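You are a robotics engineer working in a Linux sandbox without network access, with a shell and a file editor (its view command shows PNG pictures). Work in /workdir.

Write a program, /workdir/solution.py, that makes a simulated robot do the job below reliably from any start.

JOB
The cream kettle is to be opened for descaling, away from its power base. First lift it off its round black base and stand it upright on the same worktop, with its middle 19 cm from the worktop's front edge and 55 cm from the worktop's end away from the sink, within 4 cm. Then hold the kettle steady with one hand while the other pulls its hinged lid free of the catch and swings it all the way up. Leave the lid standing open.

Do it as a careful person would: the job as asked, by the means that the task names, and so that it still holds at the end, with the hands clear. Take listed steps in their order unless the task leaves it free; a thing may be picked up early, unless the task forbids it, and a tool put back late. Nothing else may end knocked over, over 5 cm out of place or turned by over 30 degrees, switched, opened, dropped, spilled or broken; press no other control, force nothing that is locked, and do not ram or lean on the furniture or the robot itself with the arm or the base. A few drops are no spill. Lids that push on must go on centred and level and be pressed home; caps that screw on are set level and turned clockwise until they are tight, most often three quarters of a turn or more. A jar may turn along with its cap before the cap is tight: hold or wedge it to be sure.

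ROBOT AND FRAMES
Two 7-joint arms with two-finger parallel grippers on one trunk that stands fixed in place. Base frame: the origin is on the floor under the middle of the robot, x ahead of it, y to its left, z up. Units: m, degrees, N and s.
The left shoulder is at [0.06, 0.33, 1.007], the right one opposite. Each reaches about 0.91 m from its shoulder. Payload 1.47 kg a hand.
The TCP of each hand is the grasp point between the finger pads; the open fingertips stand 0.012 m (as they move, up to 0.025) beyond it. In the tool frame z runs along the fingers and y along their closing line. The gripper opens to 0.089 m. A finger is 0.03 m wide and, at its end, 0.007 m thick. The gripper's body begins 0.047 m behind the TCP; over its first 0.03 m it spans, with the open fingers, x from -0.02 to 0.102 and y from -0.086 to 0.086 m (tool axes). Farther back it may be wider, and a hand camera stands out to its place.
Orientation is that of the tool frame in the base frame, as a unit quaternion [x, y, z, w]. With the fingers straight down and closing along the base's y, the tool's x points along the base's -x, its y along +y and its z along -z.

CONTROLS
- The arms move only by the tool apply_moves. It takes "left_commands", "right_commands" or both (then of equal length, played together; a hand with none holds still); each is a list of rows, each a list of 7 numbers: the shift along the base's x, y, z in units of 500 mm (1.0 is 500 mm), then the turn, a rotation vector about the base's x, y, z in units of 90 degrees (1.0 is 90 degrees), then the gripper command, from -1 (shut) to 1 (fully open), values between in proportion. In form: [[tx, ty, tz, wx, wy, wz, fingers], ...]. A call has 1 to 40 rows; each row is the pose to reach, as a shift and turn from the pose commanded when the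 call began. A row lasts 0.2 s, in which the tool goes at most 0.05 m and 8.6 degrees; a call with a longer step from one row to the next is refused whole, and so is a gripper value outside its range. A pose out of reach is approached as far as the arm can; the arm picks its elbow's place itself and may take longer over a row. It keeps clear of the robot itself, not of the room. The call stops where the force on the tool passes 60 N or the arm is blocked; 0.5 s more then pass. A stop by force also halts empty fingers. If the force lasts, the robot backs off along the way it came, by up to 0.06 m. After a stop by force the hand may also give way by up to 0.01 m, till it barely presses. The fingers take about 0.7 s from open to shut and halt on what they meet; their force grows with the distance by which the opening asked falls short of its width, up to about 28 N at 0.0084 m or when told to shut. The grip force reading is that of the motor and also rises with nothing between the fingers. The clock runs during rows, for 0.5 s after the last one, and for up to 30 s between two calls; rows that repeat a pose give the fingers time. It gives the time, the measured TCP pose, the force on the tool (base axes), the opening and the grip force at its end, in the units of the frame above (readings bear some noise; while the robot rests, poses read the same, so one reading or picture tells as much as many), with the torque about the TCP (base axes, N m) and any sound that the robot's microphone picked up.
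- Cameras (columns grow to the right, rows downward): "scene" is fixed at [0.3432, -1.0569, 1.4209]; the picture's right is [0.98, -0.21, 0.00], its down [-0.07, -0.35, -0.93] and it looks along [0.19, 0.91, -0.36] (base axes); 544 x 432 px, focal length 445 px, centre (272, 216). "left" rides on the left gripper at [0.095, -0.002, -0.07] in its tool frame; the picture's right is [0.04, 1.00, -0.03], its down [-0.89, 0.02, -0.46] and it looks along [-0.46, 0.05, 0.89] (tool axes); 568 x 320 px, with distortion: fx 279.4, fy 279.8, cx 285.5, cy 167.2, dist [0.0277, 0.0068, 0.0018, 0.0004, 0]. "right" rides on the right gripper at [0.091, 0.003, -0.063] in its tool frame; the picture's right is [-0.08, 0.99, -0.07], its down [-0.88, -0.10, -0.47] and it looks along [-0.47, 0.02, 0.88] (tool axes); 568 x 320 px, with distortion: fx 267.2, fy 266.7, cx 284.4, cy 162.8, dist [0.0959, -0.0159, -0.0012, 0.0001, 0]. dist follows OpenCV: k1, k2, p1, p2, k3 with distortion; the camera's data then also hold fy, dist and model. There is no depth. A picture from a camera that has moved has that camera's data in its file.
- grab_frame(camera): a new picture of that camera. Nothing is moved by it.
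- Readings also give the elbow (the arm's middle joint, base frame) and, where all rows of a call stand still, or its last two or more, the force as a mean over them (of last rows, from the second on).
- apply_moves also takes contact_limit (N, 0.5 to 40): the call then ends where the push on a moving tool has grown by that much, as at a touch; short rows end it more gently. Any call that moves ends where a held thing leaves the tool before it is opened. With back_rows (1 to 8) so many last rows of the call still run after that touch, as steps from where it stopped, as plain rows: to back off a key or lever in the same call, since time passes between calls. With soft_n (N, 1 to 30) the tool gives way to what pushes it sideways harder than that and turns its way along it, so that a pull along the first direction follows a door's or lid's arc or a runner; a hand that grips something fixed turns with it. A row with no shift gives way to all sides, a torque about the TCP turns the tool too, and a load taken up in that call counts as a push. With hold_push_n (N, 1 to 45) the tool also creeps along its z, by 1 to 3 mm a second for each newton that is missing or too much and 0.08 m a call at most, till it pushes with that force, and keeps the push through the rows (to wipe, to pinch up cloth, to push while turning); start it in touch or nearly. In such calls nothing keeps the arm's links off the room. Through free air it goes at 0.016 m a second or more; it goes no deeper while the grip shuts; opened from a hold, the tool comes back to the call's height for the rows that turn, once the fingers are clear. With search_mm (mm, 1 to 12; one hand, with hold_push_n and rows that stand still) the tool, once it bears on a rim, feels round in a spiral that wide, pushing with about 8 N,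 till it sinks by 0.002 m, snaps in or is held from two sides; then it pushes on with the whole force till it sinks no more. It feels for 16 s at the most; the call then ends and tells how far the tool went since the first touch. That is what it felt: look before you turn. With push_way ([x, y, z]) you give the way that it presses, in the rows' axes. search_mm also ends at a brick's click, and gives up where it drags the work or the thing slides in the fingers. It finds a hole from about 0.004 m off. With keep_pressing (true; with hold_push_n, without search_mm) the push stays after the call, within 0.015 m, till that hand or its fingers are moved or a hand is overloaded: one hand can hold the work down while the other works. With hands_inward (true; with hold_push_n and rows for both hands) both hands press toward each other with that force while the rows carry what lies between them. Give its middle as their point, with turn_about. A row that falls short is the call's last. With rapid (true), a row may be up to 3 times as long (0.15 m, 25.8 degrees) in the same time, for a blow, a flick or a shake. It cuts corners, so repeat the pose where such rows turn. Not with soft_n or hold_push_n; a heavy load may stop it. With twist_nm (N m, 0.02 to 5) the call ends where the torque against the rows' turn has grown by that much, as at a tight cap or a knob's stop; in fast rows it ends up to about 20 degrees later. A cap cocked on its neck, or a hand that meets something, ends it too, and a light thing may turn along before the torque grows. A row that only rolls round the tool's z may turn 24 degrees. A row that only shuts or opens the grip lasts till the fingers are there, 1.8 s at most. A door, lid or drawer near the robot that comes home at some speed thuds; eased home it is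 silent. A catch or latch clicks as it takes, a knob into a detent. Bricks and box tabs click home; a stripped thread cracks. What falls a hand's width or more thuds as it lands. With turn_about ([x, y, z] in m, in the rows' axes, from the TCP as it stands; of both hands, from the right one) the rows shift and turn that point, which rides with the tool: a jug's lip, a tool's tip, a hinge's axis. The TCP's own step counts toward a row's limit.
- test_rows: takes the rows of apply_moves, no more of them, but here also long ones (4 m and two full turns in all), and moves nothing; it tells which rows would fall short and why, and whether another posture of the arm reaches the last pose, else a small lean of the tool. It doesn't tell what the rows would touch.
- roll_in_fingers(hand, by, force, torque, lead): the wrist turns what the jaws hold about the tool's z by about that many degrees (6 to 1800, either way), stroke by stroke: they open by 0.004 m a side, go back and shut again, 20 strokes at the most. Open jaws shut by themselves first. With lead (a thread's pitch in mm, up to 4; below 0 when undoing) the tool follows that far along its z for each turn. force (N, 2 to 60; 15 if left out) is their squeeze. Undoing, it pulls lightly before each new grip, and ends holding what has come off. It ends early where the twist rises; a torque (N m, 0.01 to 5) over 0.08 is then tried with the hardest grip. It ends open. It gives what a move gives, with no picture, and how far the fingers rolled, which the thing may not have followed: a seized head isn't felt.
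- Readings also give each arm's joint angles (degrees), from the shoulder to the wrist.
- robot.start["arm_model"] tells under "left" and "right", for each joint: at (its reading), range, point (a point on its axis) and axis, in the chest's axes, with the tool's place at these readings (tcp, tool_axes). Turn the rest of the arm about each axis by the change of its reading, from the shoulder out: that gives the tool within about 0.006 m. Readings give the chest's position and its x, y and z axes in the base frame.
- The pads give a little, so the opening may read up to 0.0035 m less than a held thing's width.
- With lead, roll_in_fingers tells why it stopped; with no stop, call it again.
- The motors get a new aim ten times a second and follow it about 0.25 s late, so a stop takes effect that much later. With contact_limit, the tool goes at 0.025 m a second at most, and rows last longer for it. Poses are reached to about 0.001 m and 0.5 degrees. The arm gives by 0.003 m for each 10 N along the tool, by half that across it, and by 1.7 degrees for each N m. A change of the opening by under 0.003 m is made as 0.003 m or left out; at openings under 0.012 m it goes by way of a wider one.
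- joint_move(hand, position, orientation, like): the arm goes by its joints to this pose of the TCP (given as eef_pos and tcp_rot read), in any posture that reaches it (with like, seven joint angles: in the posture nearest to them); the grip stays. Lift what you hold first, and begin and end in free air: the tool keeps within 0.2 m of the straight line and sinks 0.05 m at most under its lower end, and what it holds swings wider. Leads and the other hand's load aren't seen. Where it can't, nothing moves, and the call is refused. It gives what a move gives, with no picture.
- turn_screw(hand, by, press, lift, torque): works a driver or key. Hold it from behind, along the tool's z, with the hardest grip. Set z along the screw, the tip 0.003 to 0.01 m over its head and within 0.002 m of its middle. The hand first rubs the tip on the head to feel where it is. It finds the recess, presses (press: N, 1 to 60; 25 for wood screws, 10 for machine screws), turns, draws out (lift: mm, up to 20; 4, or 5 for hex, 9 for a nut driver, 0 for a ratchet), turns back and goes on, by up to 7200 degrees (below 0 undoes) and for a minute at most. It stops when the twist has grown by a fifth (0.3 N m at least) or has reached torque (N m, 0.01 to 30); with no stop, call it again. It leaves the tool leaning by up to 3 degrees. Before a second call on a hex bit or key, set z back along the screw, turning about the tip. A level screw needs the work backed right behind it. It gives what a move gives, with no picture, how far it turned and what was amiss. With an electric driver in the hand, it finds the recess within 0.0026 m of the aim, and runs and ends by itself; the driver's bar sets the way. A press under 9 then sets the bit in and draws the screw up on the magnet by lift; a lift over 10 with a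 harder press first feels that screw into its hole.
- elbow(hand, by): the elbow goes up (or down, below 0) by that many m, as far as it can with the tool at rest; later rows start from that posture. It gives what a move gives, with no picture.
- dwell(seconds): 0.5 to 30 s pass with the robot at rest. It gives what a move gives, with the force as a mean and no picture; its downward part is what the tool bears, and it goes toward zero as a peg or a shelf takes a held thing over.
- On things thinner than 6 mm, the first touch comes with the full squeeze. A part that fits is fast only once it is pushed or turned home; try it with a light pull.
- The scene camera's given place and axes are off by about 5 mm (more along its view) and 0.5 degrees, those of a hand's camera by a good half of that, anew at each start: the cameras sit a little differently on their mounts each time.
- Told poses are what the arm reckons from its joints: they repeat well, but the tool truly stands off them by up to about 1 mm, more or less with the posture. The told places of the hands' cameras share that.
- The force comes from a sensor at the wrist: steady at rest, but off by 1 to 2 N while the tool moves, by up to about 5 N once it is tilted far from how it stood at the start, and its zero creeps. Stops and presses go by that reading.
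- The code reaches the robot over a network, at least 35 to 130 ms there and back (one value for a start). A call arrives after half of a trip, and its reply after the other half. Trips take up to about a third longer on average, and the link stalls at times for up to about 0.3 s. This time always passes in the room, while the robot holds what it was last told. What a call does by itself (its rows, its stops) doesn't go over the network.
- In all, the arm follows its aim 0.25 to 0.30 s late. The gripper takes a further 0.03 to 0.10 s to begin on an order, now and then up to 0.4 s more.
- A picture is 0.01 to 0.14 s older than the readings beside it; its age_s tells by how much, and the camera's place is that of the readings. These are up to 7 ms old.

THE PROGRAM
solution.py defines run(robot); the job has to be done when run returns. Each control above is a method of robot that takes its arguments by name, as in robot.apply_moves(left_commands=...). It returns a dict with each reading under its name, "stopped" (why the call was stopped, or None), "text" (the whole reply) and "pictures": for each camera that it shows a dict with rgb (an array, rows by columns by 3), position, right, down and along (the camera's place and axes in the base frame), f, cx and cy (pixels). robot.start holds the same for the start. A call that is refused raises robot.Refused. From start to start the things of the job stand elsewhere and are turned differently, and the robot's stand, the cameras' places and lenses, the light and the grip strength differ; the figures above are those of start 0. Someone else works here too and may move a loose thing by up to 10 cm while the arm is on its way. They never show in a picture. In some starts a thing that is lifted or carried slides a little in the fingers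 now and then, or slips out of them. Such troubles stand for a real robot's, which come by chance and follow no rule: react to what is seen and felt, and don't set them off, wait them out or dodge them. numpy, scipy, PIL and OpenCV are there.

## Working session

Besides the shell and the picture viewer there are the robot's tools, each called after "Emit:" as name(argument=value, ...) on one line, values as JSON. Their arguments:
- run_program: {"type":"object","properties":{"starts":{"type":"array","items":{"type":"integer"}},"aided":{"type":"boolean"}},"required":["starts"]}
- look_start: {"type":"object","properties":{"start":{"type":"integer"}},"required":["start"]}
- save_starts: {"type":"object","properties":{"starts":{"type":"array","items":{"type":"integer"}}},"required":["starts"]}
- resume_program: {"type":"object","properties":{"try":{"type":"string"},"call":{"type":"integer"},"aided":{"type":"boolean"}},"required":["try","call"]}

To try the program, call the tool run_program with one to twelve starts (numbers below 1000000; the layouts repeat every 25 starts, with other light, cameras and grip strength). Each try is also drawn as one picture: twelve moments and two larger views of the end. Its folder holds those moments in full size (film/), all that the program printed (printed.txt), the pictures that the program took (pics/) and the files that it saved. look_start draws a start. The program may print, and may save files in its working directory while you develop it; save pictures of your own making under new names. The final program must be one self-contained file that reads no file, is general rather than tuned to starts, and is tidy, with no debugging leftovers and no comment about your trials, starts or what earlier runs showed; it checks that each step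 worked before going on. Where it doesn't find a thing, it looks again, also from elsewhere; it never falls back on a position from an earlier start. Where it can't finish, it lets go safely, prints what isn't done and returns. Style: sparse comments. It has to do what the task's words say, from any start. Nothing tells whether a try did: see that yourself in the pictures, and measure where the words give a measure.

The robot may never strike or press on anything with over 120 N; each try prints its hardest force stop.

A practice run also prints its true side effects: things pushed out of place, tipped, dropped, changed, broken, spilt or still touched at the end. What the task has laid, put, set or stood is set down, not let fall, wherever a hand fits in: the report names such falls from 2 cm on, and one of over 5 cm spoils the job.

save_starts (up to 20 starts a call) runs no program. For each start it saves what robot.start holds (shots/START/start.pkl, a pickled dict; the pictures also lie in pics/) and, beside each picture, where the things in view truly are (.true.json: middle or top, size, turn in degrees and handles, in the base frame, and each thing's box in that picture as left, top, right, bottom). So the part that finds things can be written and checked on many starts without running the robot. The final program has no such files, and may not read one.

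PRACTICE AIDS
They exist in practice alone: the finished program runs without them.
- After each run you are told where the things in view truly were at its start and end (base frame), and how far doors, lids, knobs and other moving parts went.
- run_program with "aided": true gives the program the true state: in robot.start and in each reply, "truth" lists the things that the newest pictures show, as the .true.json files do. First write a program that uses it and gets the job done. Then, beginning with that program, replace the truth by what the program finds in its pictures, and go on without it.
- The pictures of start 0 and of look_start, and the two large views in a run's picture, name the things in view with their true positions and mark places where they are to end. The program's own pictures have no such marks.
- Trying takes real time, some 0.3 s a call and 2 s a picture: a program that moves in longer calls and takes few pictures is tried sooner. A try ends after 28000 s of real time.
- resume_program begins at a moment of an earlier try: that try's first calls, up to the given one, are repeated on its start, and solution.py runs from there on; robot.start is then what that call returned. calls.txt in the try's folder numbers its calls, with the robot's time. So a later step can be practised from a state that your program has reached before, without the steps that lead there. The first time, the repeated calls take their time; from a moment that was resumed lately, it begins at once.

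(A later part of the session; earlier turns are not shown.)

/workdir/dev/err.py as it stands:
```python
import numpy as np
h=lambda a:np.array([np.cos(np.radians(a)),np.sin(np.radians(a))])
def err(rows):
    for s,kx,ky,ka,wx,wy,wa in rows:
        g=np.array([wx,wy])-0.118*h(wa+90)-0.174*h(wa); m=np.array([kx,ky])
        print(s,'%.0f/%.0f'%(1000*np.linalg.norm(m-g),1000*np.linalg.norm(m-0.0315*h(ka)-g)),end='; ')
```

Emit:
run_program(starts=[113,114,115,116,117,118,119,120,121,122,123,124])

```text
start 113: the program ran to its end; ended at 158 s after 104 calls; force stops 0; side effects: none; picture: runs/043_start113/film.png
truly, at the start (base frame, m): kettle middle [0.654, -0.242, 1.014], turned -102.0 degrees; right worktop top [0.616, -0.093, 0.9], turned -93.0 degrees; kettle lid middle [0.66, -0.215, 1.115], turned to -0.0 degrees (shut 0.0, open 82.0); mug middle [0.403, -0.27, 0.948], turned 50.0 degrees
truly, at the end (base frame, m): kettle middle [0.505, 0.074, 0.998], turned -112.0 degrees; right worktop top [0.616, -0.093, 0.9], turned -93.0 degrees; kettle lid middle [0.497, 0.054, 1.157], turned to 81.9 degrees (shut 0.0, open 82.0); kettle switch middle [0.407, 0.089, 0.922], turned to 0.0 degrees (shut 0.0, open 14.0); mug middle [0.403, -0.27, 0.948], turned 50.0 degrees; mug middle [0.48, -0.371, 0.948], turned 2.0 degrees
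truly, parts that move: kettle lid turns from 0 (shut) to 82 (open) degrees: -0 at the start, -0 to 82 on the way, 81.9 at the end; tap spout turns from 0 (shut) to 60 (open) degrees: 0 at the start, 0 to 0 on the way, 0 at the end; kettle switch turns from 0 (shut) to 14 (open) degrees: 0 at the start, 0 to 0 on the way, 0 at the end
Done: the kettle stands at its place with its lid open.

start 114: the program ran to its end; ended at 147 s after 88 calls; force stops 0; side effects: none; picture: runs/043_start114/film.png
truly, at the start (base frame, m): kettle middle [0.671, -0.146, 1.017], turned -105.0 degrees; right worktop top [0.611, -0.001, 0.904], turned -86.0 degrees; kettle lid middle [0.679, -0.119, 1.118], turned to -0.0 degrees (shut 0.0, open 82.0); mug middle [0.387, -0.214, 0.951], turned 119.0 degrees; mug middle [0.472, -0.295, 0.951], turned 57.0 degrees
truly, at the end (base frame, m): kettle middle [0.477, 0.152, 1.001], turned -102.0 degrees; right worktop top [0.611, -0.001, 0.904], turned -86.0 degrees; kettle lid middle [0.473, 0.131, 1.16], turned to 82.0 degrees (shut 0.0, open 82.0); kettle switch middle [0.377, 0.149, 0.925], turned to 0.0 degrees (shut 0.0, open 14.0); mug middle [0.387, -0.214, 0.951], turned 119.0 degrees; mug middle [0.472, -0.295, 0.951], turned 57.0 degrees; top drawer middle [0.551, -0.061, 0.78], slid to 0.0 (shut 0.0, open 0.475)
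truly, parts that move: kettle lid turns from 0 (shut) to 82 (open) degrees: -0 at the start, -0 to 82 on the way, 82 at the end; kettle switch turns from 0 (shut) to 14 (open) degrees: 0 at the start, 0 to 0 on the way, 0 at the end; top drawer slides from 0 (shut) to 475 (open) mm: 0 at the start, 0 to 0 on the way, 0 at the end; second drawer slides from 0 (shut) to 475 (open) mm: 0 at the start, 0 to 0 on the way, 0 at the end
Done: the kettle stands at its place with its lid open.

start 115: the program ran to its end; ended at 144 s after 100 calls; force stops 0; side effects: none; picture: runs/043_start115/film.png
truly, at the start (base frame, m): kettle middle [0.746, -0.203, 1.033], turned -112.0 degrees; right worktop top [0.675, -0.071, 0.918], turned -89.0 degrees; kettle lid middle [0.757, -0.177, 1.133], turned to -0.0 degrees (shut 0.0, open 82.0); mug middle [0.45, -0.218, 0.966], turned 60.0 degrees
truly, at the end (base frame, m): kettle middle [0.55, 0.09, 1.016], turned -110.0 degrees; right worktop top [0.675, -0.071, 0.918], turned -89.0 degrees; kettle lid middle [0.543, 0.069, 1.175], turned to 82.0 degrees (shut 0.0, open 82.0); kettle switch middle [0.451, 0.1, 0.94], turned to 0.0 degrees (shut 0.0, open 14.0); mug middle [0.45, -0.218, 0.966], turned 60.0 degrees; mug middle [0.53, -0.343, 0.966], turned 47.0 degrees; top drawer middle [0.612, -0.128, 0.795], slid to 0.0 (shut 0.0, open 0.475)
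truly, parts that move: kettle lid turns from 0 (shut) to 82 (open) degrees: -0 at the start, -0 to 82 on the way, 82 at the end; kettle switch turns from 0 (shut) to 14 (open) degrees: 0 at the start, 0 to 0 on the way, 0 at the end; top drawer slides from 0 (shut) to 475 (open) mm: 0 at the start, 0 to 0 on the way, 0 at the end; second drawer slides from 0 (shut) to 475 (open) mm: 0 at the start, 0 to 0 on the way, 0 at the end
Done: the kettle stands at its place with its lid open.

start 116: the program ran to its end; ended at 158 s after 101 calls; force stops 0; side effects: none; picture: runs/043_start116/film.png
truly, at the start (base frame, m): kettle middle [0.664, -0.241, 1.033], turned -94.0 degrees; right worktop top [0.623, -0.097, 0.919], turned -94.0 degrees; kettle lid middle [0.667, -0.213, 1.134], turned to -0.0 degrees (shut 0.0, open 82.0); mug middle [0.407, -0.284, 0.967], turned 4.0 degrees; mug middle [0.428, -0.108, 0.967], turned 138.0 degrees
truly, at the end (base frame, m): kettle middle [0.52, 0.076, 1.017], turned -116.0 degrees; right worktop top [0.623, -0.097, 0.919], turned -94.0 degrees; kettle lid middle [0.511, 0.056, 1.176], turned to 81.8 degrees (shut 0.0, open 82.0); kettle switch middle [0.423, 0.096, 0.941], turned to 0.0 degrees (shut 0.0, open 14.0); mug middle [0.428, -0.108, 0.967], turned 138.0 degrees; mug middle [0.407, -0.284, 0.967], turned 4.0 degrees
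truly, parts that move: kettle lid turns from 0 (shut) to 82 (open) degrees: -0 at the start, -0 to 82 on the way, 81.8 at the end; kettle switch turns from 0 (shut) to 14 (open) degrees: 0 at the start, 0 to 0 on the way, 0 at the end
Done: the kettle stands at its place with its lid open.

start 117: the program ran to its end; ended at 143 s after 92 calls; force stops 0; side effects: none; picture: runs/043_start117/film.png
truly, at the start (base frame, m): kettle middle [0.695, -0.21, 1.026], turned -95.0 degrees; right worktop top [0.638, -0.067, 0.912], turned -94.0 degrees; kettle lid middle [0.698, -0.182, 1.127], turned to -0.0 degrees (shut 0.0, open 82.0); mug middle [0.461, -0.205, 0.96], turned 127.0 degrees
truly, at the end (base frame, m): kettle middle [0.526, 0.107, 1.01], turned -113.0 degrees; right worktop top [0.638, -0.067, 0.912], turned -94.0 degrees; kettle lid middle [0.517, 0.086, 1.169], turned to 81.9 degrees (shut 0.0, open 82.0); kettle switch middle [0.427, 0.122, 0.934], turned to 0.0 degrees (shut 0.0, open 14.0); mug middle [0.461, -0.205, 0.96], turned 127.0 degrees
truly, parts that move: kettle lid turns from 0 (shut) to 82 (open) degrees: -0 at the start, -0 to 82 on the way, 81.9 at the end; kettle switch turns from 0 (shut) to 14 (open) degrees: 0 at the start, 0 to 0 on the way, 0 at the end; top drawer slides from 0 (shut) to 475 (open) mm: 0 at the start, 0 to 0 on the way, 0 at the end; second drawer slides from 0 (shut) to 475 (open) mm: 0 at the start, 0 to 0 on the way, 0 at the end
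Done: the kettle stands at its place with its lid open.

start 118: the program ran to its end; ended at 140 s after 88 calls; force stops 0; side effects: none; picture: runs/043_start118/film.png
truly, at the start (base frame, m): kettle middle [0.754, -0.196, 1.024], turned -71.0 degrees; right worktop top [0.692, -0.054, 0.91], turned -85.0 degrees; kettle lid middle [0.746, -0.169, 1.125], turned to -0.0 degrees (shut 0.0, open 82.0); mug middle [0.472, -0.108, 0.958], turned 168.0 degrees
truly, at the end (base frame, m): kettle middle [0.555, 0.097, 1.008], turned -104.0 degrees; right worktop top [0.692, -0.054, 0.91], turned -85.0 degrees; kettle lid middle [0.551, 0.076, 1.166], turned to 82.0 degrees (shut 0.0, open 82.0); kettle switch middle [0.456, 0.096, 0.932], turned to 0.0 degrees (shut 0.0, open 14.0); mug middle [0.472, -0.108, 0.958], turned 168.0 degrees; mug middle [0.549, -0.222, 0.958], turned 18.0 degrees; top drawer middle [0.634, -0.115, 0.787], slid to 0.0 (shut 0.0, open 0.475)
truly, parts that move: kettle lid turns from 0 (shut) to 82 (open) degrees: -0 at the start, -0 to 82 on the way, 82 at the end; kettle switch turns from 0 (shut) to 14 (open) degrees: 0 at the start, 0 to 0 on the way, 0 at the end; top drawer slides from 0 (shut) to 475 (open) mm: 0 at the start, 0 to 0 on the way, 0 at the end; second drawer slides from 0 (shut) to 475 (open) mm: 0 at the start, 0 to 0 on the way, 0 at the end
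Done: the kettle stands at its place with its lid open.

start 119: the program ran to its end; ended at 153 s after 97 calls; force stops 0; side effects: none; picture: runs/043_start119/film.png
truly, at the start (base frame, m): kettle middle [0.681, -0.121, 1.016], turned -91.0 degrees; right worktop top [0.605, 0.009, 0.903], turned -86.0 degrees; kettle lid middle [0.682, -0.093, 1.117], turned to -0.0 degrees (shut 0.0, open 82.0); mug middle [0.437, -0.118, 0.95], turned 82.0 degrees
truly, at the end (base frame, m): kettle middle [0.477, 0.155, 1.0], turned -104.0 degrees; right worktop top [0.605, 0.009, 0.903], turned -86.0 degrees; kettle lid middle [0.472, 0.134, 1.159], turned to 82.0 degrees (shut 0.0, open 82.0); kettle switch middle [0.377, 0.155, 0.924], turned to 0.0 degrees (shut 0.0, open 14.0); mug middle [0.437, -0.118, 0.95], turned 82.0 degrees; mug middle [0.554, -0.251, 0.95], turned 17.0 degrees
truly, parts that move: kettle lid turns from 0 (shut) to 82 (open) degrees: -0 at the start, -0 to 82 on the way, 82 at the end; kettle switch turns from 0 (shut) to 14 (open) degrees: 0 at the start, 0 to 0 on the way, 0 at the end
Done: the kettle stands at its place with its lid open.

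start 120: the program ran to its end; ended at 142 s after 89 calls; force stops 0; side effects: none; picture: runs/043_start120/film.png
truly, at the start (base frame, m): kettle middle [0.699, -0.227, 1.016], turned -86.0 degrees; right worktop top [0.647, -0.074, 0.902], turned -94.0 degrees; kettle lid middle [0.697, -0.199, 1.116], turned to -0.0 degrees (shut 0.0, open 82.0); mug middle [0.479, -0.19, 0.949], turned 90.0 degrees
truly, at the end (base frame, m): kettle middle [0.534, 0.1, 1.0], turned -112.0 degrees; right worktop top [0.647, -0.074, 0.902], turned -94.0 degrees; kettle lid middle [0.527, 0.08, 1.158], turned to 82.0 degrees (shut 0.0, open 82.0); kettle switch middle [0.436, 0.114, 0.924], turned to 0.0 degrees (shut 0.0, open 14.0); mug middle [0.479, -0.19, 0.949], turned 90.0 degrees
truly, parts that move: kettle lid turns from 0 (shut) to 82 (open) degrees: -0 at the start, -0 to 82 on the way, 82 at the end; kettle switch turns from 0 (shut) to 14 (open) degrees: 0 at the start, 0 to 0 on the way, 0 at the end; top drawer slides from 0 (shut) to 475 (open) mm: 0 at the start, 0 to 0 on the way, 0 at the end; second drawer slides from 0 (shut) to 475 (open) mm: 0 at the start, 0 to 0 on the way, 0 at the end
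Done: the kettle stands at its place with its lid open.

start 121: the program ran to its end; ended at 147 s after 90 calls; force stops 0; side effects: none; picture: runs/043_start121/film.png
truly, at the start (base frame, m): kettle middle [0.674, -0.275, 1.025], turned -91.0 degrees; right worktop top [0.623, -0.12, 0.911], turned -94.0 degrees; kettle lid middle [0.675, -0.247, 1.126], turned to -0.0 degrees (shut 0.0, open 82.0); mug middle [0.385, -0.301, 0.959], turned 52.0 degrees; mug middle [0.49, -0.175, 0.959], turned 136.0 degrees
truly, at the end (base frame, m): kettle middle [0.51, 0.05, 1.009], turned -112.0 degrees; right worktop top [0.623, -0.12, 0.911], turned -94.0 degrees; kettle lid middle [0.503, 0.029, 1.167], turned to 82.0 degrees (shut 0.0, open 82.0); kettle switch middle [0.412, 0.064, 0.933], turned to 0.0 degrees (shut 0.0, open 14.0); mug middle [0.49, -0.175, 0.959], turned 136.0 degrees; mug middle [0.385, -0.301, 0.959], turned 52.0 degrees
truly, parts that move: kettle lid turns from 0 (shut) to 82 (open) degrees: -0 at the start, -0 to 82 on the way, 82 at the end; tap spout turns from 0 (shut) to 60 (open) degrees: 0 at the start, 0 to 0 on the way, 0 at the end; kettle switch turns from 0 (shut) to 14 (open) degrees: 0 at the start, 0 to 0 on the way, 0 at the end
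Done: the kettle stands at its place with its lid open.

start 122: the program ran to its end; ended at 157 s after 106 calls; force stops 0; side effects: none; picture: runs/043_start122/film.png
truly, at the start (base frame, m): kettle middle [0.694, -0.227, 1.03], turned -61.0 degrees; right worktop top [0.629, -0.074, 0.916], turned -94.0 degrees; kettle lid middle [0.681, -0.202, 1.13], turned to -0.0 degrees (shut 0.0, open 82.0); mug middle [0.41, -0.191, 0.963], turned 105.0 degrees; mug middle [0.398, -0.365, 0.963], turned -13.0 degrees
truly, at the end (base frame, m): kettle middle [0.518, 0.087, 1.014], turned -112.0 degrees; right worktop top [0.629, -0.074, 0.916], turned -94.0 degrees; kettle lid middle [0.51, 0.067, 1.172], turned to 82.0 degrees (shut 0.0, open 82.0); kettle switch middle [0.419, 0.101, 0.938], turned to 0.0 degrees (shut 0.0, open 14.0); mug middle [0.41, -0.191, 0.963], turned 105.0 degrees; mug middle [0.398, -0.365, 0.963], turned -13.0 degrees
truly, parts that move: kettle lid turns from 0 (shut) to 82 (open) degrees: -0 at the start, -0 to 82 on the way, 82 at the end; kettle switch turns from 0 (shut) to 14 (open) degrees: 0 at the start, 0 to 0 on the way, 0 at the end
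Done: the kettle stands at its place with its lid open.

start 123: the program ran to its end; ended at 146 s after 89 calls; force stops 0; side effects: none; picture: runs/043_start123/film.png
truly, at the start (base frame, m): kettle middle [0.699, -0.158, 1.034], turned -102.0 degrees; right worktop top [0.626, -0.027, 0.92], turned -85.0 degrees; kettle lid middle [0.705, -0.131, 1.135], turned to -0.0 degrees (shut 0.0, open 82.0); mug middle [0.484, -0.292, 0.967], turned 56.0 degrees; mug middle [0.537, -0.094, 0.967], turned 65.0 degrees
truly, at the end (base frame, m): kettle middle [0.486, 0.124, 1.018], turned -102.0 degrees; right worktop top [0.626, -0.027, 0.92], turned -85.0 degrees; kettle lid middle [0.482, 0.103, 1.176], turned to 82.0 degrees (shut 0.0, open 82.0); kettle switch middle [0.387, 0.121, 0.942], turned to 0.0 degrees (shut 0.0, open 14.0); mug middle [0.537, -0.094, 0.967], turned 65.0 degrees; mug middle [0.484, -0.292, 0.967], turned 56.0 degrees
truly, parts that move: kettle lid turns from 0 (shut) to 82 (open) degrees: -0 at the start, -0 to 82 on the way, 82 at the end; tap spout turns from 0 (shut) to 60 (open) degrees: 0 at the start, 0 to 0 on the way, 0 at the end; kettle switch turns from 0 (shut) to 14 (open) degrees: 0 at the start, 0 to 0 on the way, 0 at the end
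Done: the kettle stands at its place with its lid open.

start 124: the program ran to its end; ended at 143 s after 90 calls; force stops 0; side effects: none; picture: runs/043_start124/film.png
truly, at the start (base frame, m): kettle middle [0.695, -0.257, 1.023], turned -84.0 degrees; right worktop top [0.64, -0.119, 0.909], turned -93.0 degrees; kettle lid middle [0.692, -0.229, 1.123], turned to -0.0 degrees (shut 0.0, open 82.0); mug middle [0.369, -0.22, 0.956], turned 125.0 degrees
truly, at the end (base frame, m): kettle middle [0.527, 0.05, 1.007], turned -112.0 degrees; right worktop top [0.64, -0.119, 0.909], turned -93.0 degrees; kettle lid middle [0.52, 0.03, 1.165], turned to 82.0 degrees (shut 0.0, open 82.0); kettle switch middle [0.429, 0.065, 0.931], turned to 0.0 degrees (shut 0.0, open 14.0); mug middle [0.369, -0.22, 0.956], turned 125.0 degrees; mug middle [0.43, -0.397, 0.956], turned 93.0 degrees; top drawer middle [0.573, -0.171, 0.786], slid to 0.0 (shut 0.0, open 0.475)
truly, parts that move: kettle lid turns from 0 (shut) to 82 (open) degrees: -0 at the start, -0 to 82 on the way, 82 at the end; kettle switch turns from 0 (shut) to 14 (open) degrees: 0 at the start, 0 to 0 on the way, 0 at the end; top drawer slides from 0 (shut) to 475 (open) mm: 0 at the start, 0 to 0 on the way, 0 at the end; second drawer slides from 0 (shut) to 475 (open) mm: 0 at the start, 0 to 0 on the way, 0 at the end
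Done: the kettle stands at its place with its lid open.
```

```bash
cd /workdir/dev && python3 -B -c "
from err import err
err([(113,.505,.074,-112,.616,-.093,-93),(114,.477,.152,-102,.611,-.001,-86),(115,.55,.09,-110,.675,-.071,-89),(116,.52,.076,-116,.623,-.097,-94),(117,.526,.107,-113,.638,-.067,-94),(118,.555,.097,-104,.692,-.054,-85),(119,.477,.155,-104,.605,.009,-86),(120,.534,.1,-112,.647,-.074,-94),(121,.51,.05,-112,.623,-.12,-94),(122,.518,.087,-112,.629,-.074,-94),(123,.486,.124,-102,.626,-.027,-85),(124,.527,.05,-112,.64,-.119,-93)])"
```

```text
113 13/19; 114 13/19; 115 12/20; 116 9/25; 117 10/22; 118 13/19; 119 19/15; 120 11/22; 121 14/18; 122 22/11; 123 14/19; 124 12/20; 
```

View /workdir/runs/043_start122/film.png

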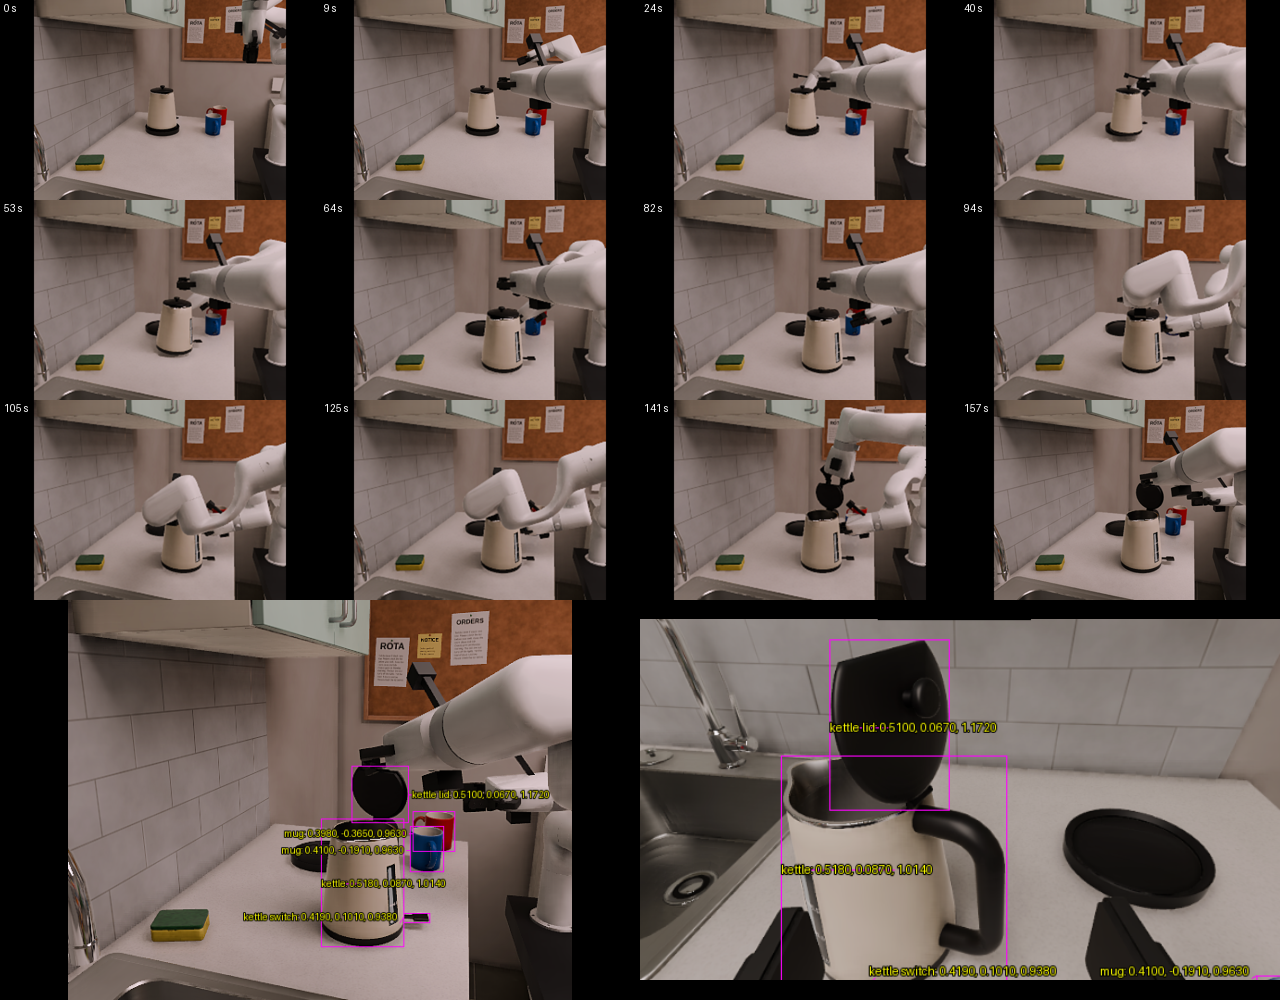

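Emit:
run_program(starts=[125,126,127,128,129,130,131,132,133,134,135,136])

```text
start 125: the program ran to its end; ended at 162 s after 104 calls; force stops 0; side effects: none; picture: runs/044_start125/film.png
truly, at the start (base frame, m): kettle middle [0.686, -0.264, 1.02], turned -73.0 degrees; right worktop top [0.644, -0.116, 0.906], turned -93.0 degrees; kettle lid middle [0.679, -0.237, 1.121], turned to -0.0 degrees (shut 0.0, open 82.0); mug middle [0.511, -0.197, 0.953], turned 134.0 degrees
truly, at the end (base frame, m): kettle middle [0.534, 0.05, 1.004], turned -113.0 degrees; right worktop top [0.644, -0.116, 0.906], turned -93.0 degrees; kettle lid middle [0.526, 0.03, 1.162], turned to 82.0 degrees (shut 0.0, open 82.0); kettle switch middle [0.436, 0.066, 0.928], turned to 0.0 degrees (shut 0.0, open 14.0); mug middle [0.511, -0.197, 0.953], turned 134.0 degrees; mug middle [0.529, -0.324, 0.953], turned 19.0 degrees; kettle base middle [0.678, -0.234, 0.917], turned -74.0 degrees
truly, parts that move: kettle lid turns from 0 (shut) to 82 (open) degrees: -0 at the start, -0 to 82 on the way, 82 at the end; kettle switch turns from 0 (shut) to 14 (open) degrees: 0 at the start, 0 to 0 on the way, 0 at the end
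Done: the kettle stands at its place with its lid open.

start 126: the program ran to its end; ended at 143 s after 91 calls; force stops 0; side effects: none; picture: runs/044_start126/film.png
truly, at the start (base frame, m): kettle middle [0.693, -0.181, 1.029], turned -95.0 degrees; right worktop top [0.636, -0.048, 0.915], turned -89.0 degrees; kettle lid middle [0.696, -0.153, 1.13], turned to -0.0 degrees (shut 0.0, open 82.0); mug middle [0.382, -0.149, 0.962], turned 93.0 degrees; mug middle [0.472, -0.293, 0.962], turned 28.0 degrees
truly, at the end (base frame, m): kettle middle [0.503, 0.111, 1.013], turned -106.0 degrees; right worktop top [0.636, -0.048, 0.915], turned -89.0 degrees; kettle lid middle [0.498, 0.09, 1.171], turned to 82.0 degrees (shut 0.0, open 82.0); kettle switch middle [0.404, 0.114, 0.937], turned to 0.0 degrees (shut 0.0, open 14.0); mug middle [0.382, -0.149, 0.962], turned 93.0 degrees; mug middle [0.472, -0.293, 0.962], turned 28.0 degrees
truly, parts that move: kettle lid turns from 0 (shut) to 82 (open) degrees: -0 at the start, -0 to 82 on the way, 82 at the end; kettle switch turns from 0 (shut) to 14 (open) degrees: 0 at the start, 0 to 0 on the way, 0 at the end
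Done: the kettle stands at its place with its lid open.

start 127: the program ran to its end; ended at 153 s after 94 calls; force stops 0; side effects: none; picture: runs/044_start127/film.png
truly, at the start (base frame, m): kettle middle [0.686, -0.254, 1.017], turned -92.0 degrees; right worktop top [0.639, -0.127, 0.904], turned -93.0 degrees; kettle lid middle [0.688, -0.226, 1.118], turned to -0.0 degrees (shut 0.0, open 82.0); mug middle [0.463, -0.182, 0.951], turned 72.0 degrees
truly, at the end (base frame, m): kettle middle [0.52, 0.041, 1.001], turned -110.0 degrees; right worktop top [0.639, -0.127, 0.904], turned -93.0 degrees; kettle lid middle [0.513, 0.02, 1.16], turned to 82.0 degrees (shut 0.0, open 82.0); kettle switch middle [0.421, 0.051, 0.925], turned to 0.0 degrees (shut 0.0, open 14.0); mug middle [0.463, -0.182, 0.951], turned 72.0 degrees; mug middle [0.504, -0.319, 0.951], turned 73.0 degrees; top drawer middle [0.573, -0.18, 0.78], slid to 0.0 (shut 0.0, open 0.475)
truly, parts that move: kettle lid turns from 0 (shut) to 82 (open) degrees: -0 at the start, -0 to 82 on the way, 82 at the end; tap spout turns from 0 (shut) to 60 (open) degrees: 0 at the start, 0 to 0 on the way, 0 at the end; kettle switch turns from 0 (shut) to 14 (open) degrees: 0 at the start, 0 to 0 on the way, 0 at the end; top drawer slides from 0 (shut) to 475 (open) mm: 0 at the start, 0 to 0 on the way, 0 at the end; second drawer slides from 0 (shut) to 475 (open) mm: 0 at the start, 0 to 0 on the way, 0 at the end
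Done: the kettle stands at its place with its lid open.

start 128: the program ran to its end; ended at 159 s after 94 calls; force stops 0; side effects: none; picture: runs/044_start128/film.png
truly, at the start (base frame, m): kettle middle [0.671, -0.197, 1.025], turned -85.0 degrees; right worktop top [0.625, -0.057, 0.911], turned -89.0 degrees; kettle lid middle [0.669, -0.169, 1.125], turned to -0.0 degrees (shut 0.0, open 82.0); mug middle [0.484, -0.144, 0.958], turned 84.0 degrees; mug middle [0.497, -0.296, 0.958], turned 62.0 degrees
truly, at the end (base frame, m): kettle middle [0.504, 0.102, 1.009], turned -108.0 degrees; right worktop top [0.625, -0.057, 0.911], turned -89.0 degrees; kettle lid middle [0.498, 0.081, 1.167], turned to 82.0 degrees (shut 0.0, open 82.0); kettle switch middle [0.405, 0.109, 0.933], turned to 0.0 degrees (shut 0.0, open 14.0); mug middle [0.484, -0.144, 0.958], turned 84.0 degrees; mug middle [0.497, -0.296, 0.958], turned 62.0 degrees; kettle base middle [0.67, -0.162, 0.922], turned -84.0 degrees
truly, parts that move: kettle lid turns from 0 (shut) to 82 (open) degrees: -0 at the start, -0 to 82 on the way, 82 at the end; tap spout turns from 0 (shut) to 60 (open) degrees: 0 at the start, 0 to 0 on the way, 0 at the end; kettle switch turns from 0 (shut) to 14 (open) degrees: 0 at the start, 0 to 0 on the way, 0 at the end
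Done: the kettle stands at its place with its lid open.

start 129: the program ran to its end; ended at 141 s after 89 calls; force stops 0; side effects: none; picture: runs/044_start129/film.png
truly, at the start (base frame, m): kettle middle [0.705, -0.162, 1.022], turned -84.0 degrees; right worktop top [0.62, -0.026, 0.908], turned -83.0 degrees; kettle lid middle [0.703, -0.134, 1.123], turned to -0.0 degrees (shut 0.0, open 82.0); mug middle [0.473, -0.124, 0.955], turned 61.0 degrees; mug middle [0.476, -0.283, 0.955], turned 106.0 degrees
truly, at the end (base frame, m): kettle middle [0.474, 0.122, 1.006], turned -102.0 degrees; right worktop top [0.62, -0.026, 0.908], turned -83.0 degrees; kettle lid middle [0.47, 0.1, 1.164], turned to 82.0 degrees (shut 0.0, open 82.0); kettle switch middle [0.374, 0.118, 0.93], turned to 0.0 degrees (shut 0.0, open 14.0); mug middle [0.473, -0.124, 0.955], turned 61.0 degrees; mug middle [0.476, -0.283, 0.955], turned 106.0 degrees
truly, parts that move: kettle lid turns from 0 (shut) to 82 (open) degrees: -0 at the start, -0 to 82 on the way, 82 at the end; tap spout turns from 0 (shut) to 60 (open) degrees: 0 at the start, 0 to 0 on the way, 0 at the end; kettle switch turns from 0 (shut) to 14 (open) degrees: 0 at the start, 0 to 0 on the way, 0 at the end; top drawer slides from 0 (shut) to 475 (open) mm: 0 at the start, 0 to 0 on the way, 0 at the end; second drawer slides from 0 (shut) to 475 (open) mm: 0 at the start, 0 to 0 on the way, 0 at the end
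Done: the kettle stands at its place with its lid open.

start 130: the program ran to its end; ended at 159 s after 95 calls; force stops 0; side effects: none; picture: runs/044_start130/film.png
truly, at the start (base frame, m): kettle middle [0.658, -0.278, 1.028], turned -103.0 degrees; right worktop top [0.614, -0.127, 0.914], turned -95.0 degrees; kettle lid middle [0.664, -0.251, 1.128], turned to -0.0 degrees (shut 0.0, open 82.0); mug middle [0.392, -0.28, 0.961], turned 117.0 degrees
truly, at the end (base frame, m): kettle middle [0.502, 0.044, 1.012], turned -113.0 degrees; right worktop top [0.614, -0.127, 0.914], turned -95.0 degrees; kettle lid middle [0.494, 0.024, 1.17], turned to 82.0 degrees (shut 0.0, open 82.0); kettle switch middle [0.404, 0.06, 0.936], turned to 0.0 degrees (shut 0.0, open 14.0); mug middle [0.392, -0.28, 0.961], turned 117.0 degrees
truly, parts that move: kettle lid turns from 0 (shut) to 82 (open) degrees: -0 at the start, -0 to 82 on the way, 82 at the end; tap spout turns from 0 (shut) to 60 (open) degrees: 0 at the start, 0 to 0 on the way, 0 at the end; kettle switch turns from 0 (shut) to 14 (open) degrees: 0 at the start, 0 to 0 on the way, 0 at the end
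Done: the kettle stands at its place with its lid open.

start 131: the program ran to its end; ended at 142 s after 93 calls; force stops 0; side effects: none; picture: runs/044_start131/film.png
truly, at the start (base frame, m): kettle middle [0.72, -0.248, 1.015], turned -119.0 degrees; right worktop top [0.684, -0.089, 0.901], turned -96.0 degrees; kettle lid middle [0.733, -0.224, 1.116], turned to -0.0 degrees (shut 0.0, open 82.0)
truly, at the end (base frame, m): kettle middle [0.578, 0.088, 0.999], turned -117.0 degrees; right worktop top [0.684, -0.089, 0.901], turned -96.0 degrees; kettle lid middle [0.568, 0.068, 1.157], turned to 81.9 degrees (shut 0.0, open 82.0); kettle switch middle [0.481, 0.111, 0.923], turned to 0.0 degrees (shut 0.0, open 14.0); mug middle [0.532, -0.234, 0.948], turned 89.0 degrees
truly, parts that move: kettle lid turns from 0 (shut) to 82 (open) degrees: -0 at the start, -0 to 82 on the way, 81.9 at the end; kettle switch turns from 0 (shut) to 14 (open) degrees: 0 at the start, 0 to 0 on the way, 0 at the end; top drawer slides from 0 (shut) to 475 (open) mm: 0 at the start, 0 to 0 on the way, 0 at the end; second drawer slides from 0 (shut) to 475 (open) mm: 0 at the start, 0 to 0 on the way, 0 at the end
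Done: the kettle stands at its place with its lid open.

start 132: the program ran to its end; ended at 145 s after 90 calls; force stops 0; side effects: none; picture: runs/044_start132/film.png
truly, at the start (base frame, m): kettle middle [0.726, -0.163, 1.019], turned -85.0 degrees; right worktop top [0.657, -0.031, 0.905], turned -83.0 degrees; kettle lid middle [0.724, -0.135, 1.119], turned to -0.0 degrees (shut 0.0, open 82.0); mug middle [0.444, -0.185, 0.952], turned 135.0 degrees; mug middle [0.435, -0.33, 0.952], turned 91.0 degrees
truly, at the end (base frame, m): kettle middle [0.516, 0.115, 1.003], turned -103.0 degrees; right worktop top [0.657, -0.031, 0.905], turned -83.0 degrees; kettle lid middle [0.511, 0.094, 1.161], turned to 82.0 degrees (shut 0.0, open 82.0); kettle switch middle [0.416, 0.114, 0.927], turned to 0.0 degrees (shut 0.0, open 14.0); mug middle [0.444, -0.185, 0.952], turned 135.0 degrees; mug middle [0.435, -0.33, 0.952], turned 91.0 degrees
truly, parts that move: kettle lid turns from 0 (shut) to 82 (open) degrees: -0 at the start, -0 to 82 on the way, 82 at the end; tap spout turns from 0 (shut) to 60 (open) degrees: 0 at the start, 0 to 0 on the way, 0 at the end; kettle switch turns from 0 (shut) to 14 (open) degrees: 0 at the start, 0 to 0 on the way, 0 at the end
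Done: the kettle stands at its place with its lid open.

start 133: the program ran to its end; ended at 198 s after 128 calls; force stops 0; side effects: none; picture: runs/044_start133/film.png
truly, at the start (base frame, m): kettle middle [0.709, -0.211, 1.03], turned -66.0 degrees; right worktop top [0.633, -0.066, 0.916], turned -91.0 degrees; kettle lid middle [0.698, -0.185, 1.13], turned to -0.0 degrees (shut 0.0, open 82.0); mug middle [0.436, -0.207, 0.963], turned 89.0 degrees
truly, at the end (base frame, m): kettle middle [0.511, 0.099, 1.014], turned -108.0 degrees; right worktop top [0.633, -0.066, 0.916], turned -91.0 degrees; kettle lid middle [0.505, 0.078, 1.172], turned to 82.0 degrees (shut 0.0, open 82.0); kettle switch middle [0.411, 0.106, 0.938], turned to 0.0 degrees (shut 0.0, open 14.0); mug middle [0.436, -0.207, 0.963], turned 89.0 degrees; top drawer middle [0.569, -0.121, 0.792], slid to 0.0 (shut 0.0, open 0.475)
truly, parts that move: kettle lid turns from 0 (shut) to 82 (open) degrees: -0 at the start, -0 to 82 on the way, 82 at the end; kettle switch turns from 0 (shut) to 14 (open) degrees: 0 at the start, 0 to 0 on the way, 0 at the end; top drawer slides from 0 (shut) to 475 (open) mm: 0 at the start, 0 to 0 on the way, 0 at the end; second drawer slides from 0 (shut) to 475 (open) mm: 0 at the start, 0 to 0 on the way, 0 at the end
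Setting the kettle down: the kettle slipped out of the fingers.
Done: the kettle stands at its place with its lid open.

start 134: the program ran to its end; ended at 165 s after 111 calls; force stops 0; side effects: none; picture: runs/044_start134/film.png
truly, at the start (base frame, m): kettle middle [0.672, -0.231, 1.021], turned -73.0 degrees; right worktop top [0.61, -0.092, 0.907], turned -95.0 degrees; kettle lid middle [0.664, -0.204, 1.122], turned to -0.0 degrees (shut 0.0, open 82.0); mug middle [0.386, -0.147, 0.955], turned 131.0 degrees; mug middle [0.409, -0.305, 0.955], turned -7.0 degrees
truly, at the end (base frame, m): kettle middle [0.505, 0.071, 1.005], turned -115.0 degrees; right worktop top [0.61, -0.092, 0.907], turned -95.0 degrees; kettle lid middle [0.497, 0.051, 1.163], turned to 82.0 degrees (shut 0.0, open 82.0); kettle switch middle [0.408, 0.09, 0.929], turned to 0.0 degrees (shut 0.0, open 14.0); mug middle [0.386, -0.147, 0.955], turned 131.0 degrees; mug middle [0.409, -0.305, 0.955], turned -7.0 degrees; top drawer middle [0.542, -0.142, 0.784], slid to 0.0 (shut 0.0, open 0.475)
truly, parts that move: kettle lid turns from 0 (shut) to 82 (open) degrees: -0 at the start, -0 to 82 on the way, 82 at the end; kettle switch turns from 0 (shut) to 14 (open) degrees: 0 at the start, 0 to 0 on the way, 0 at the end; top drawer slides from 0 (shut) to 475 (open) mm: 0 at the start, 0 to 0 on the way, 0 at the end; second drawer slides from 0 (shut) to 475 (open) mm: 0 at the start, 0 to 0 on the way, 0 at the end
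Done: the kettle stands at its place with its lid open.

start 135: the program ran to its end; ended at 166 s after 102 calls; force stops 0; side effects: none; picture: runs/044_start135/film.png
truly, at the start (base frame, m): kettle middle [0.72, -0.235, 1.025], turned -84.0 degrees; right worktop top [0.678, -0.091, 0.911], turned -90.0 degrees; kettle lid middle [0.718, -0.207, 1.126], turned to -0.0 degrees (shut 0.0, open 82.0); mug middle [0.435, -0.148, 0.958], turned 145.0 degrees; mug middle [0.464, -0.316, 0.958], turned 37.0 degrees
truly, at the end (base frame, m): kettle middle [0.553, 0.068, 1.009], turned -108.0 degrees; right worktop top [0.678, -0.091, 0.911], turned -90.0 degrees; kettle lid middle [0.547, 0.047, 1.167], turned to 82.0 degrees (shut 0.0, open 82.0); kettle switch middle [0.453, 0.074, 0.933], turned to 0.0 degrees (shut 0.0, open 14.0); mug middle [0.435, -0.148, 0.958], turned 145.0 degrees; mug middle [0.464, -0.316, 0.958], turned 37.0 degrees; kettle base middle [0.717, -0.206, 0.922], turned -72.0 degrees
truly, parts that move: kettle lid turns from 0 (shut) to 82 (open) degrees: -0 at the start, -0 to 82 on the way, 82 at the end; kettle switch turns from 0 (shut) to 14 (open) degrees: 0 at the start, 0 to 0 on the way, 0 at the end
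Done: the kettle stands at its place with its lid open.

start 136: the program ran to its end; ended at 144 s after 91 calls; force stops 0; side effects: none; picture: runs/044_start136/film.png
truly, at the start (base frame, m): kettle middle [0.764, -0.197, 1.023], turned -70.0 degrees; right worktop top [0.681, -0.054, 0.909], turned -88.0 degrees; kettle lid middle [0.755, -0.17, 1.124], turned to -0.0 degrees (shut 0.0, open 82.0); mug middle [0.47, -0.28, 0.957], turned 20.0 degrees
truly, at the end (base frame, m): kettle middle [0.549, 0.105, 1.007], turned -107.0 degrees; right worktop top [0.681, -0.054, 0.909], turned -88.0 degrees; kettle lid middle [0.543, 0.084, 1.166], turned to 82.0 degrees (shut 0.0, open 82.0); kettle switch middle [0.45, 0.111, 0.931], turned to 0.0 degrees (shut 0.0, open 14.0); mug middle [0.57, -0.08, 0.957], turned 111.0 degrees; mug middle [0.47, -0.28, 0.957], turned 20.0 degrees
truly, parts that move: kettle lid turns from 0 (shut) to 82 (open) degrees: -0 at the start, -0 to 82 on the way, 82 at the end; kettle switch turns from 0 (shut) to 14 (open) degrees: 0 at the start, 0 to 0 on the way, 0 at the end
Done: the kettle stands at its place with its lid open.
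```

```bash
cd /workdir/dev && python3 -B -c "
from err import err
err([(125,.534,.05,-113,.644,-.116,-93),(126,.503,.111,-106,.636,-.048,-89),(127,.52,.041,-110,.639,-.127,-93),(128,.504,.102,-108,.625,-.057,-89),(129,.474,.122,-102,.62,-.026,-83),(130,.502,.044,-113,.614,-.127,-95),(131,.578,.088,-117,.684,-.089,-96),(132,.516,.115,-103,.657,-.031,-83),(133,.511,.099,-108,.633,-.066,-91),(134,.505,.071,-115,.61,-.092,-95),(135,.553,.068,-108,.678,-.091,-90),(136,.549,.105,-107,.681,-.054,-88)])"; echo; cmp ../solution.py final_043.py && echo same; ls ../runs/044_start133; grep -n '#' ../solution.py | cut -c1-150; sed -n 18,60p ../runs/044_start133/calls.txt | cut -c1-160
```

```text
125 14/19; 126 18/18; 127 16/18; 128 13/20; 129 13/21; 130 16/17; 131 11/21; 132 13/19; 133 13/19; 134 21/13; 135 17/15; 136 13/19; 
same
calls.txt
film
film.png
pics
printed.txt
solution.py
14:# Kettle frame: origin in the middle of the foot, x toward the handle, z up.
15:MIDDLE = np.array([0.021, 0.0, 0.0])  # between the body's axis and the middle of the whole outline
25:FINGER_CORNER = np.array([-0.015, 0.0, 0.025])  # of the shut gripper, in the tool frame
27:CARRY_LEAN = np.array([3.0, 1.0, 0.0])  # toward the hand, so that the body can't swing away round the handle
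28:GRIP_GIVE = np.array([-3.0, -2.0, 6.0])  # how the kettle turns in the pads as they take its weight
68:# ---------------------------------------------------------------- shapes
131:# Circles (x, y, radius) in the kettle frame that have to stay clear of the mugs.
143:    seat: np.ndarray = None  # where the foot stood when it was last on the base
175:# ---------------------------------------------------------------- seeing
251:        found = found[tone[row, col] == DARK]  # thinner slivers blur away
380:            # A camera over the worktop sees the edge against the room, not against the cabinet.
438:# ---------------------------------------------------------------- moving
541:# ---------------------------------------------------------------- the job
668:            # Lining the forearm up with the grip keeps the wrist off its limits.
18 28.2 s apply_moves
19 28.3 s grab_frame
20 28.4 s grab_frame
21 31.8 s apply_moves
22 31.9 s grab_frame
23 32.0 s grab_frame
24 34.7 s apply_moves
25 36.5 s apply_moves
26 38.3 s apply_moves
27 38.3 s grab_frame
28 38.4 s grab_frame
29 40.6 s apply_moves
30 40.7 s grab_frame
31 40.8 s grab_frame
32 43.0 s apply_moves
33 43.1 s grab_frame
34 43.2 s grab_frame
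35 46.3 s apply_moves
36 48.1 s apply_moves
37 48.1 s grab_frame
38 48.2 s grab_frame
39 50.8 s apply_moves
40 50.9 s grab_frame
41 51.0 s grab_frame
42 53.7 s apply_moves
43 59.9 s apply_moves
44 61.5 s apply_moves
45 61.6 s grab_frame
46 61.6 s grab_frame
47 64.9 s apply_moves
48 64.9 s grab_frame
49 68.8 s apply_moves
50 68.8 s grab_frame
51 70.6 s apply_moves
52 74.6 s apply_moves
53 76.0 s apply_moves
54 77.4 s apply_moves
55 78.8 s apply_moves
56 78.8 s grab_frame
57 78.9 s grab_frame
58 82.6 s apply_moves
59 82.7 s grab_frame
60 82.7 s grab_frame
```

View /workdir/runs/044_start133/film.png

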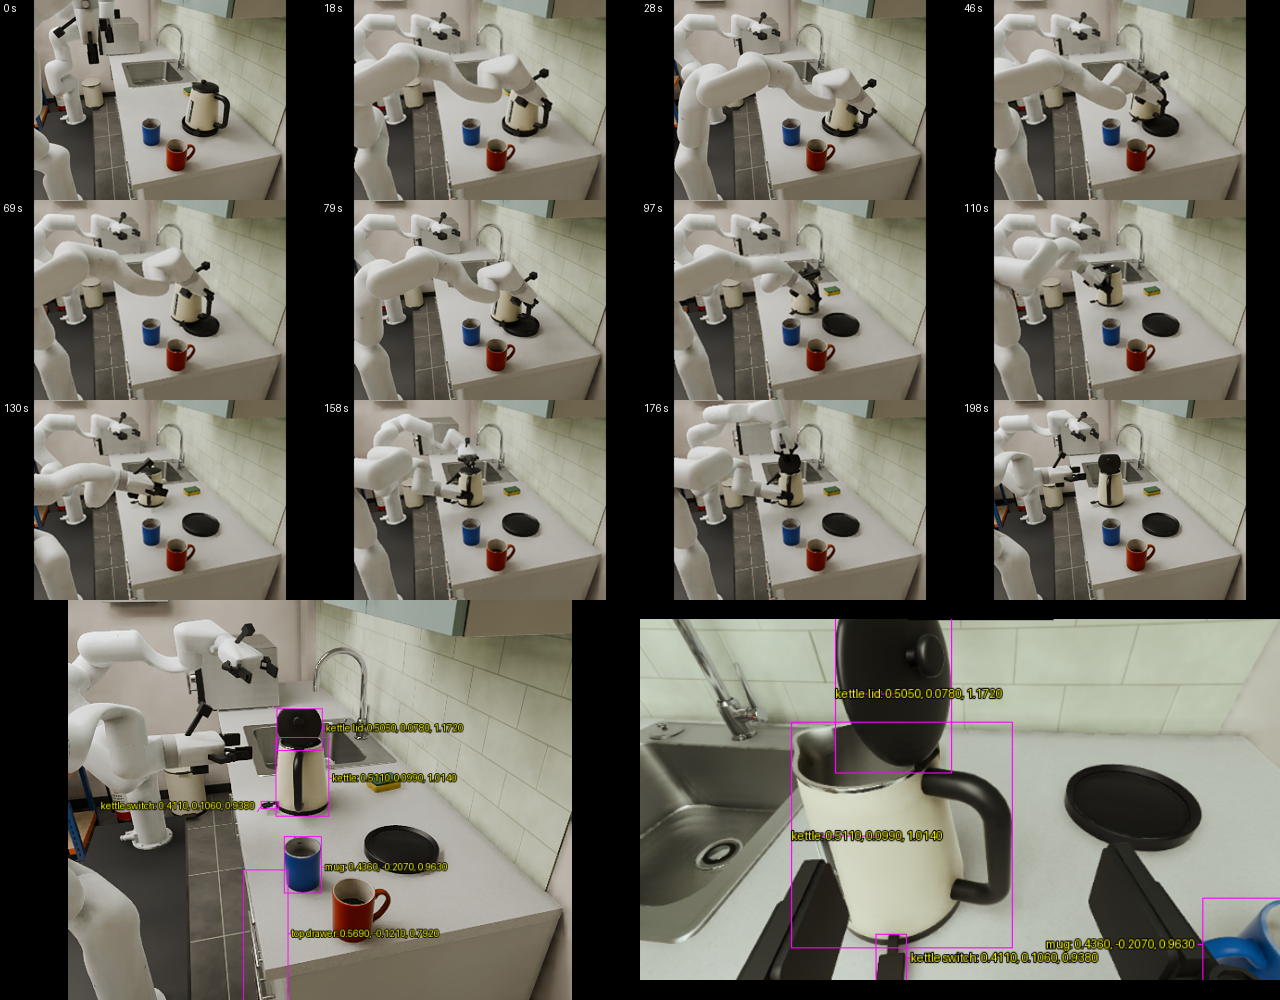

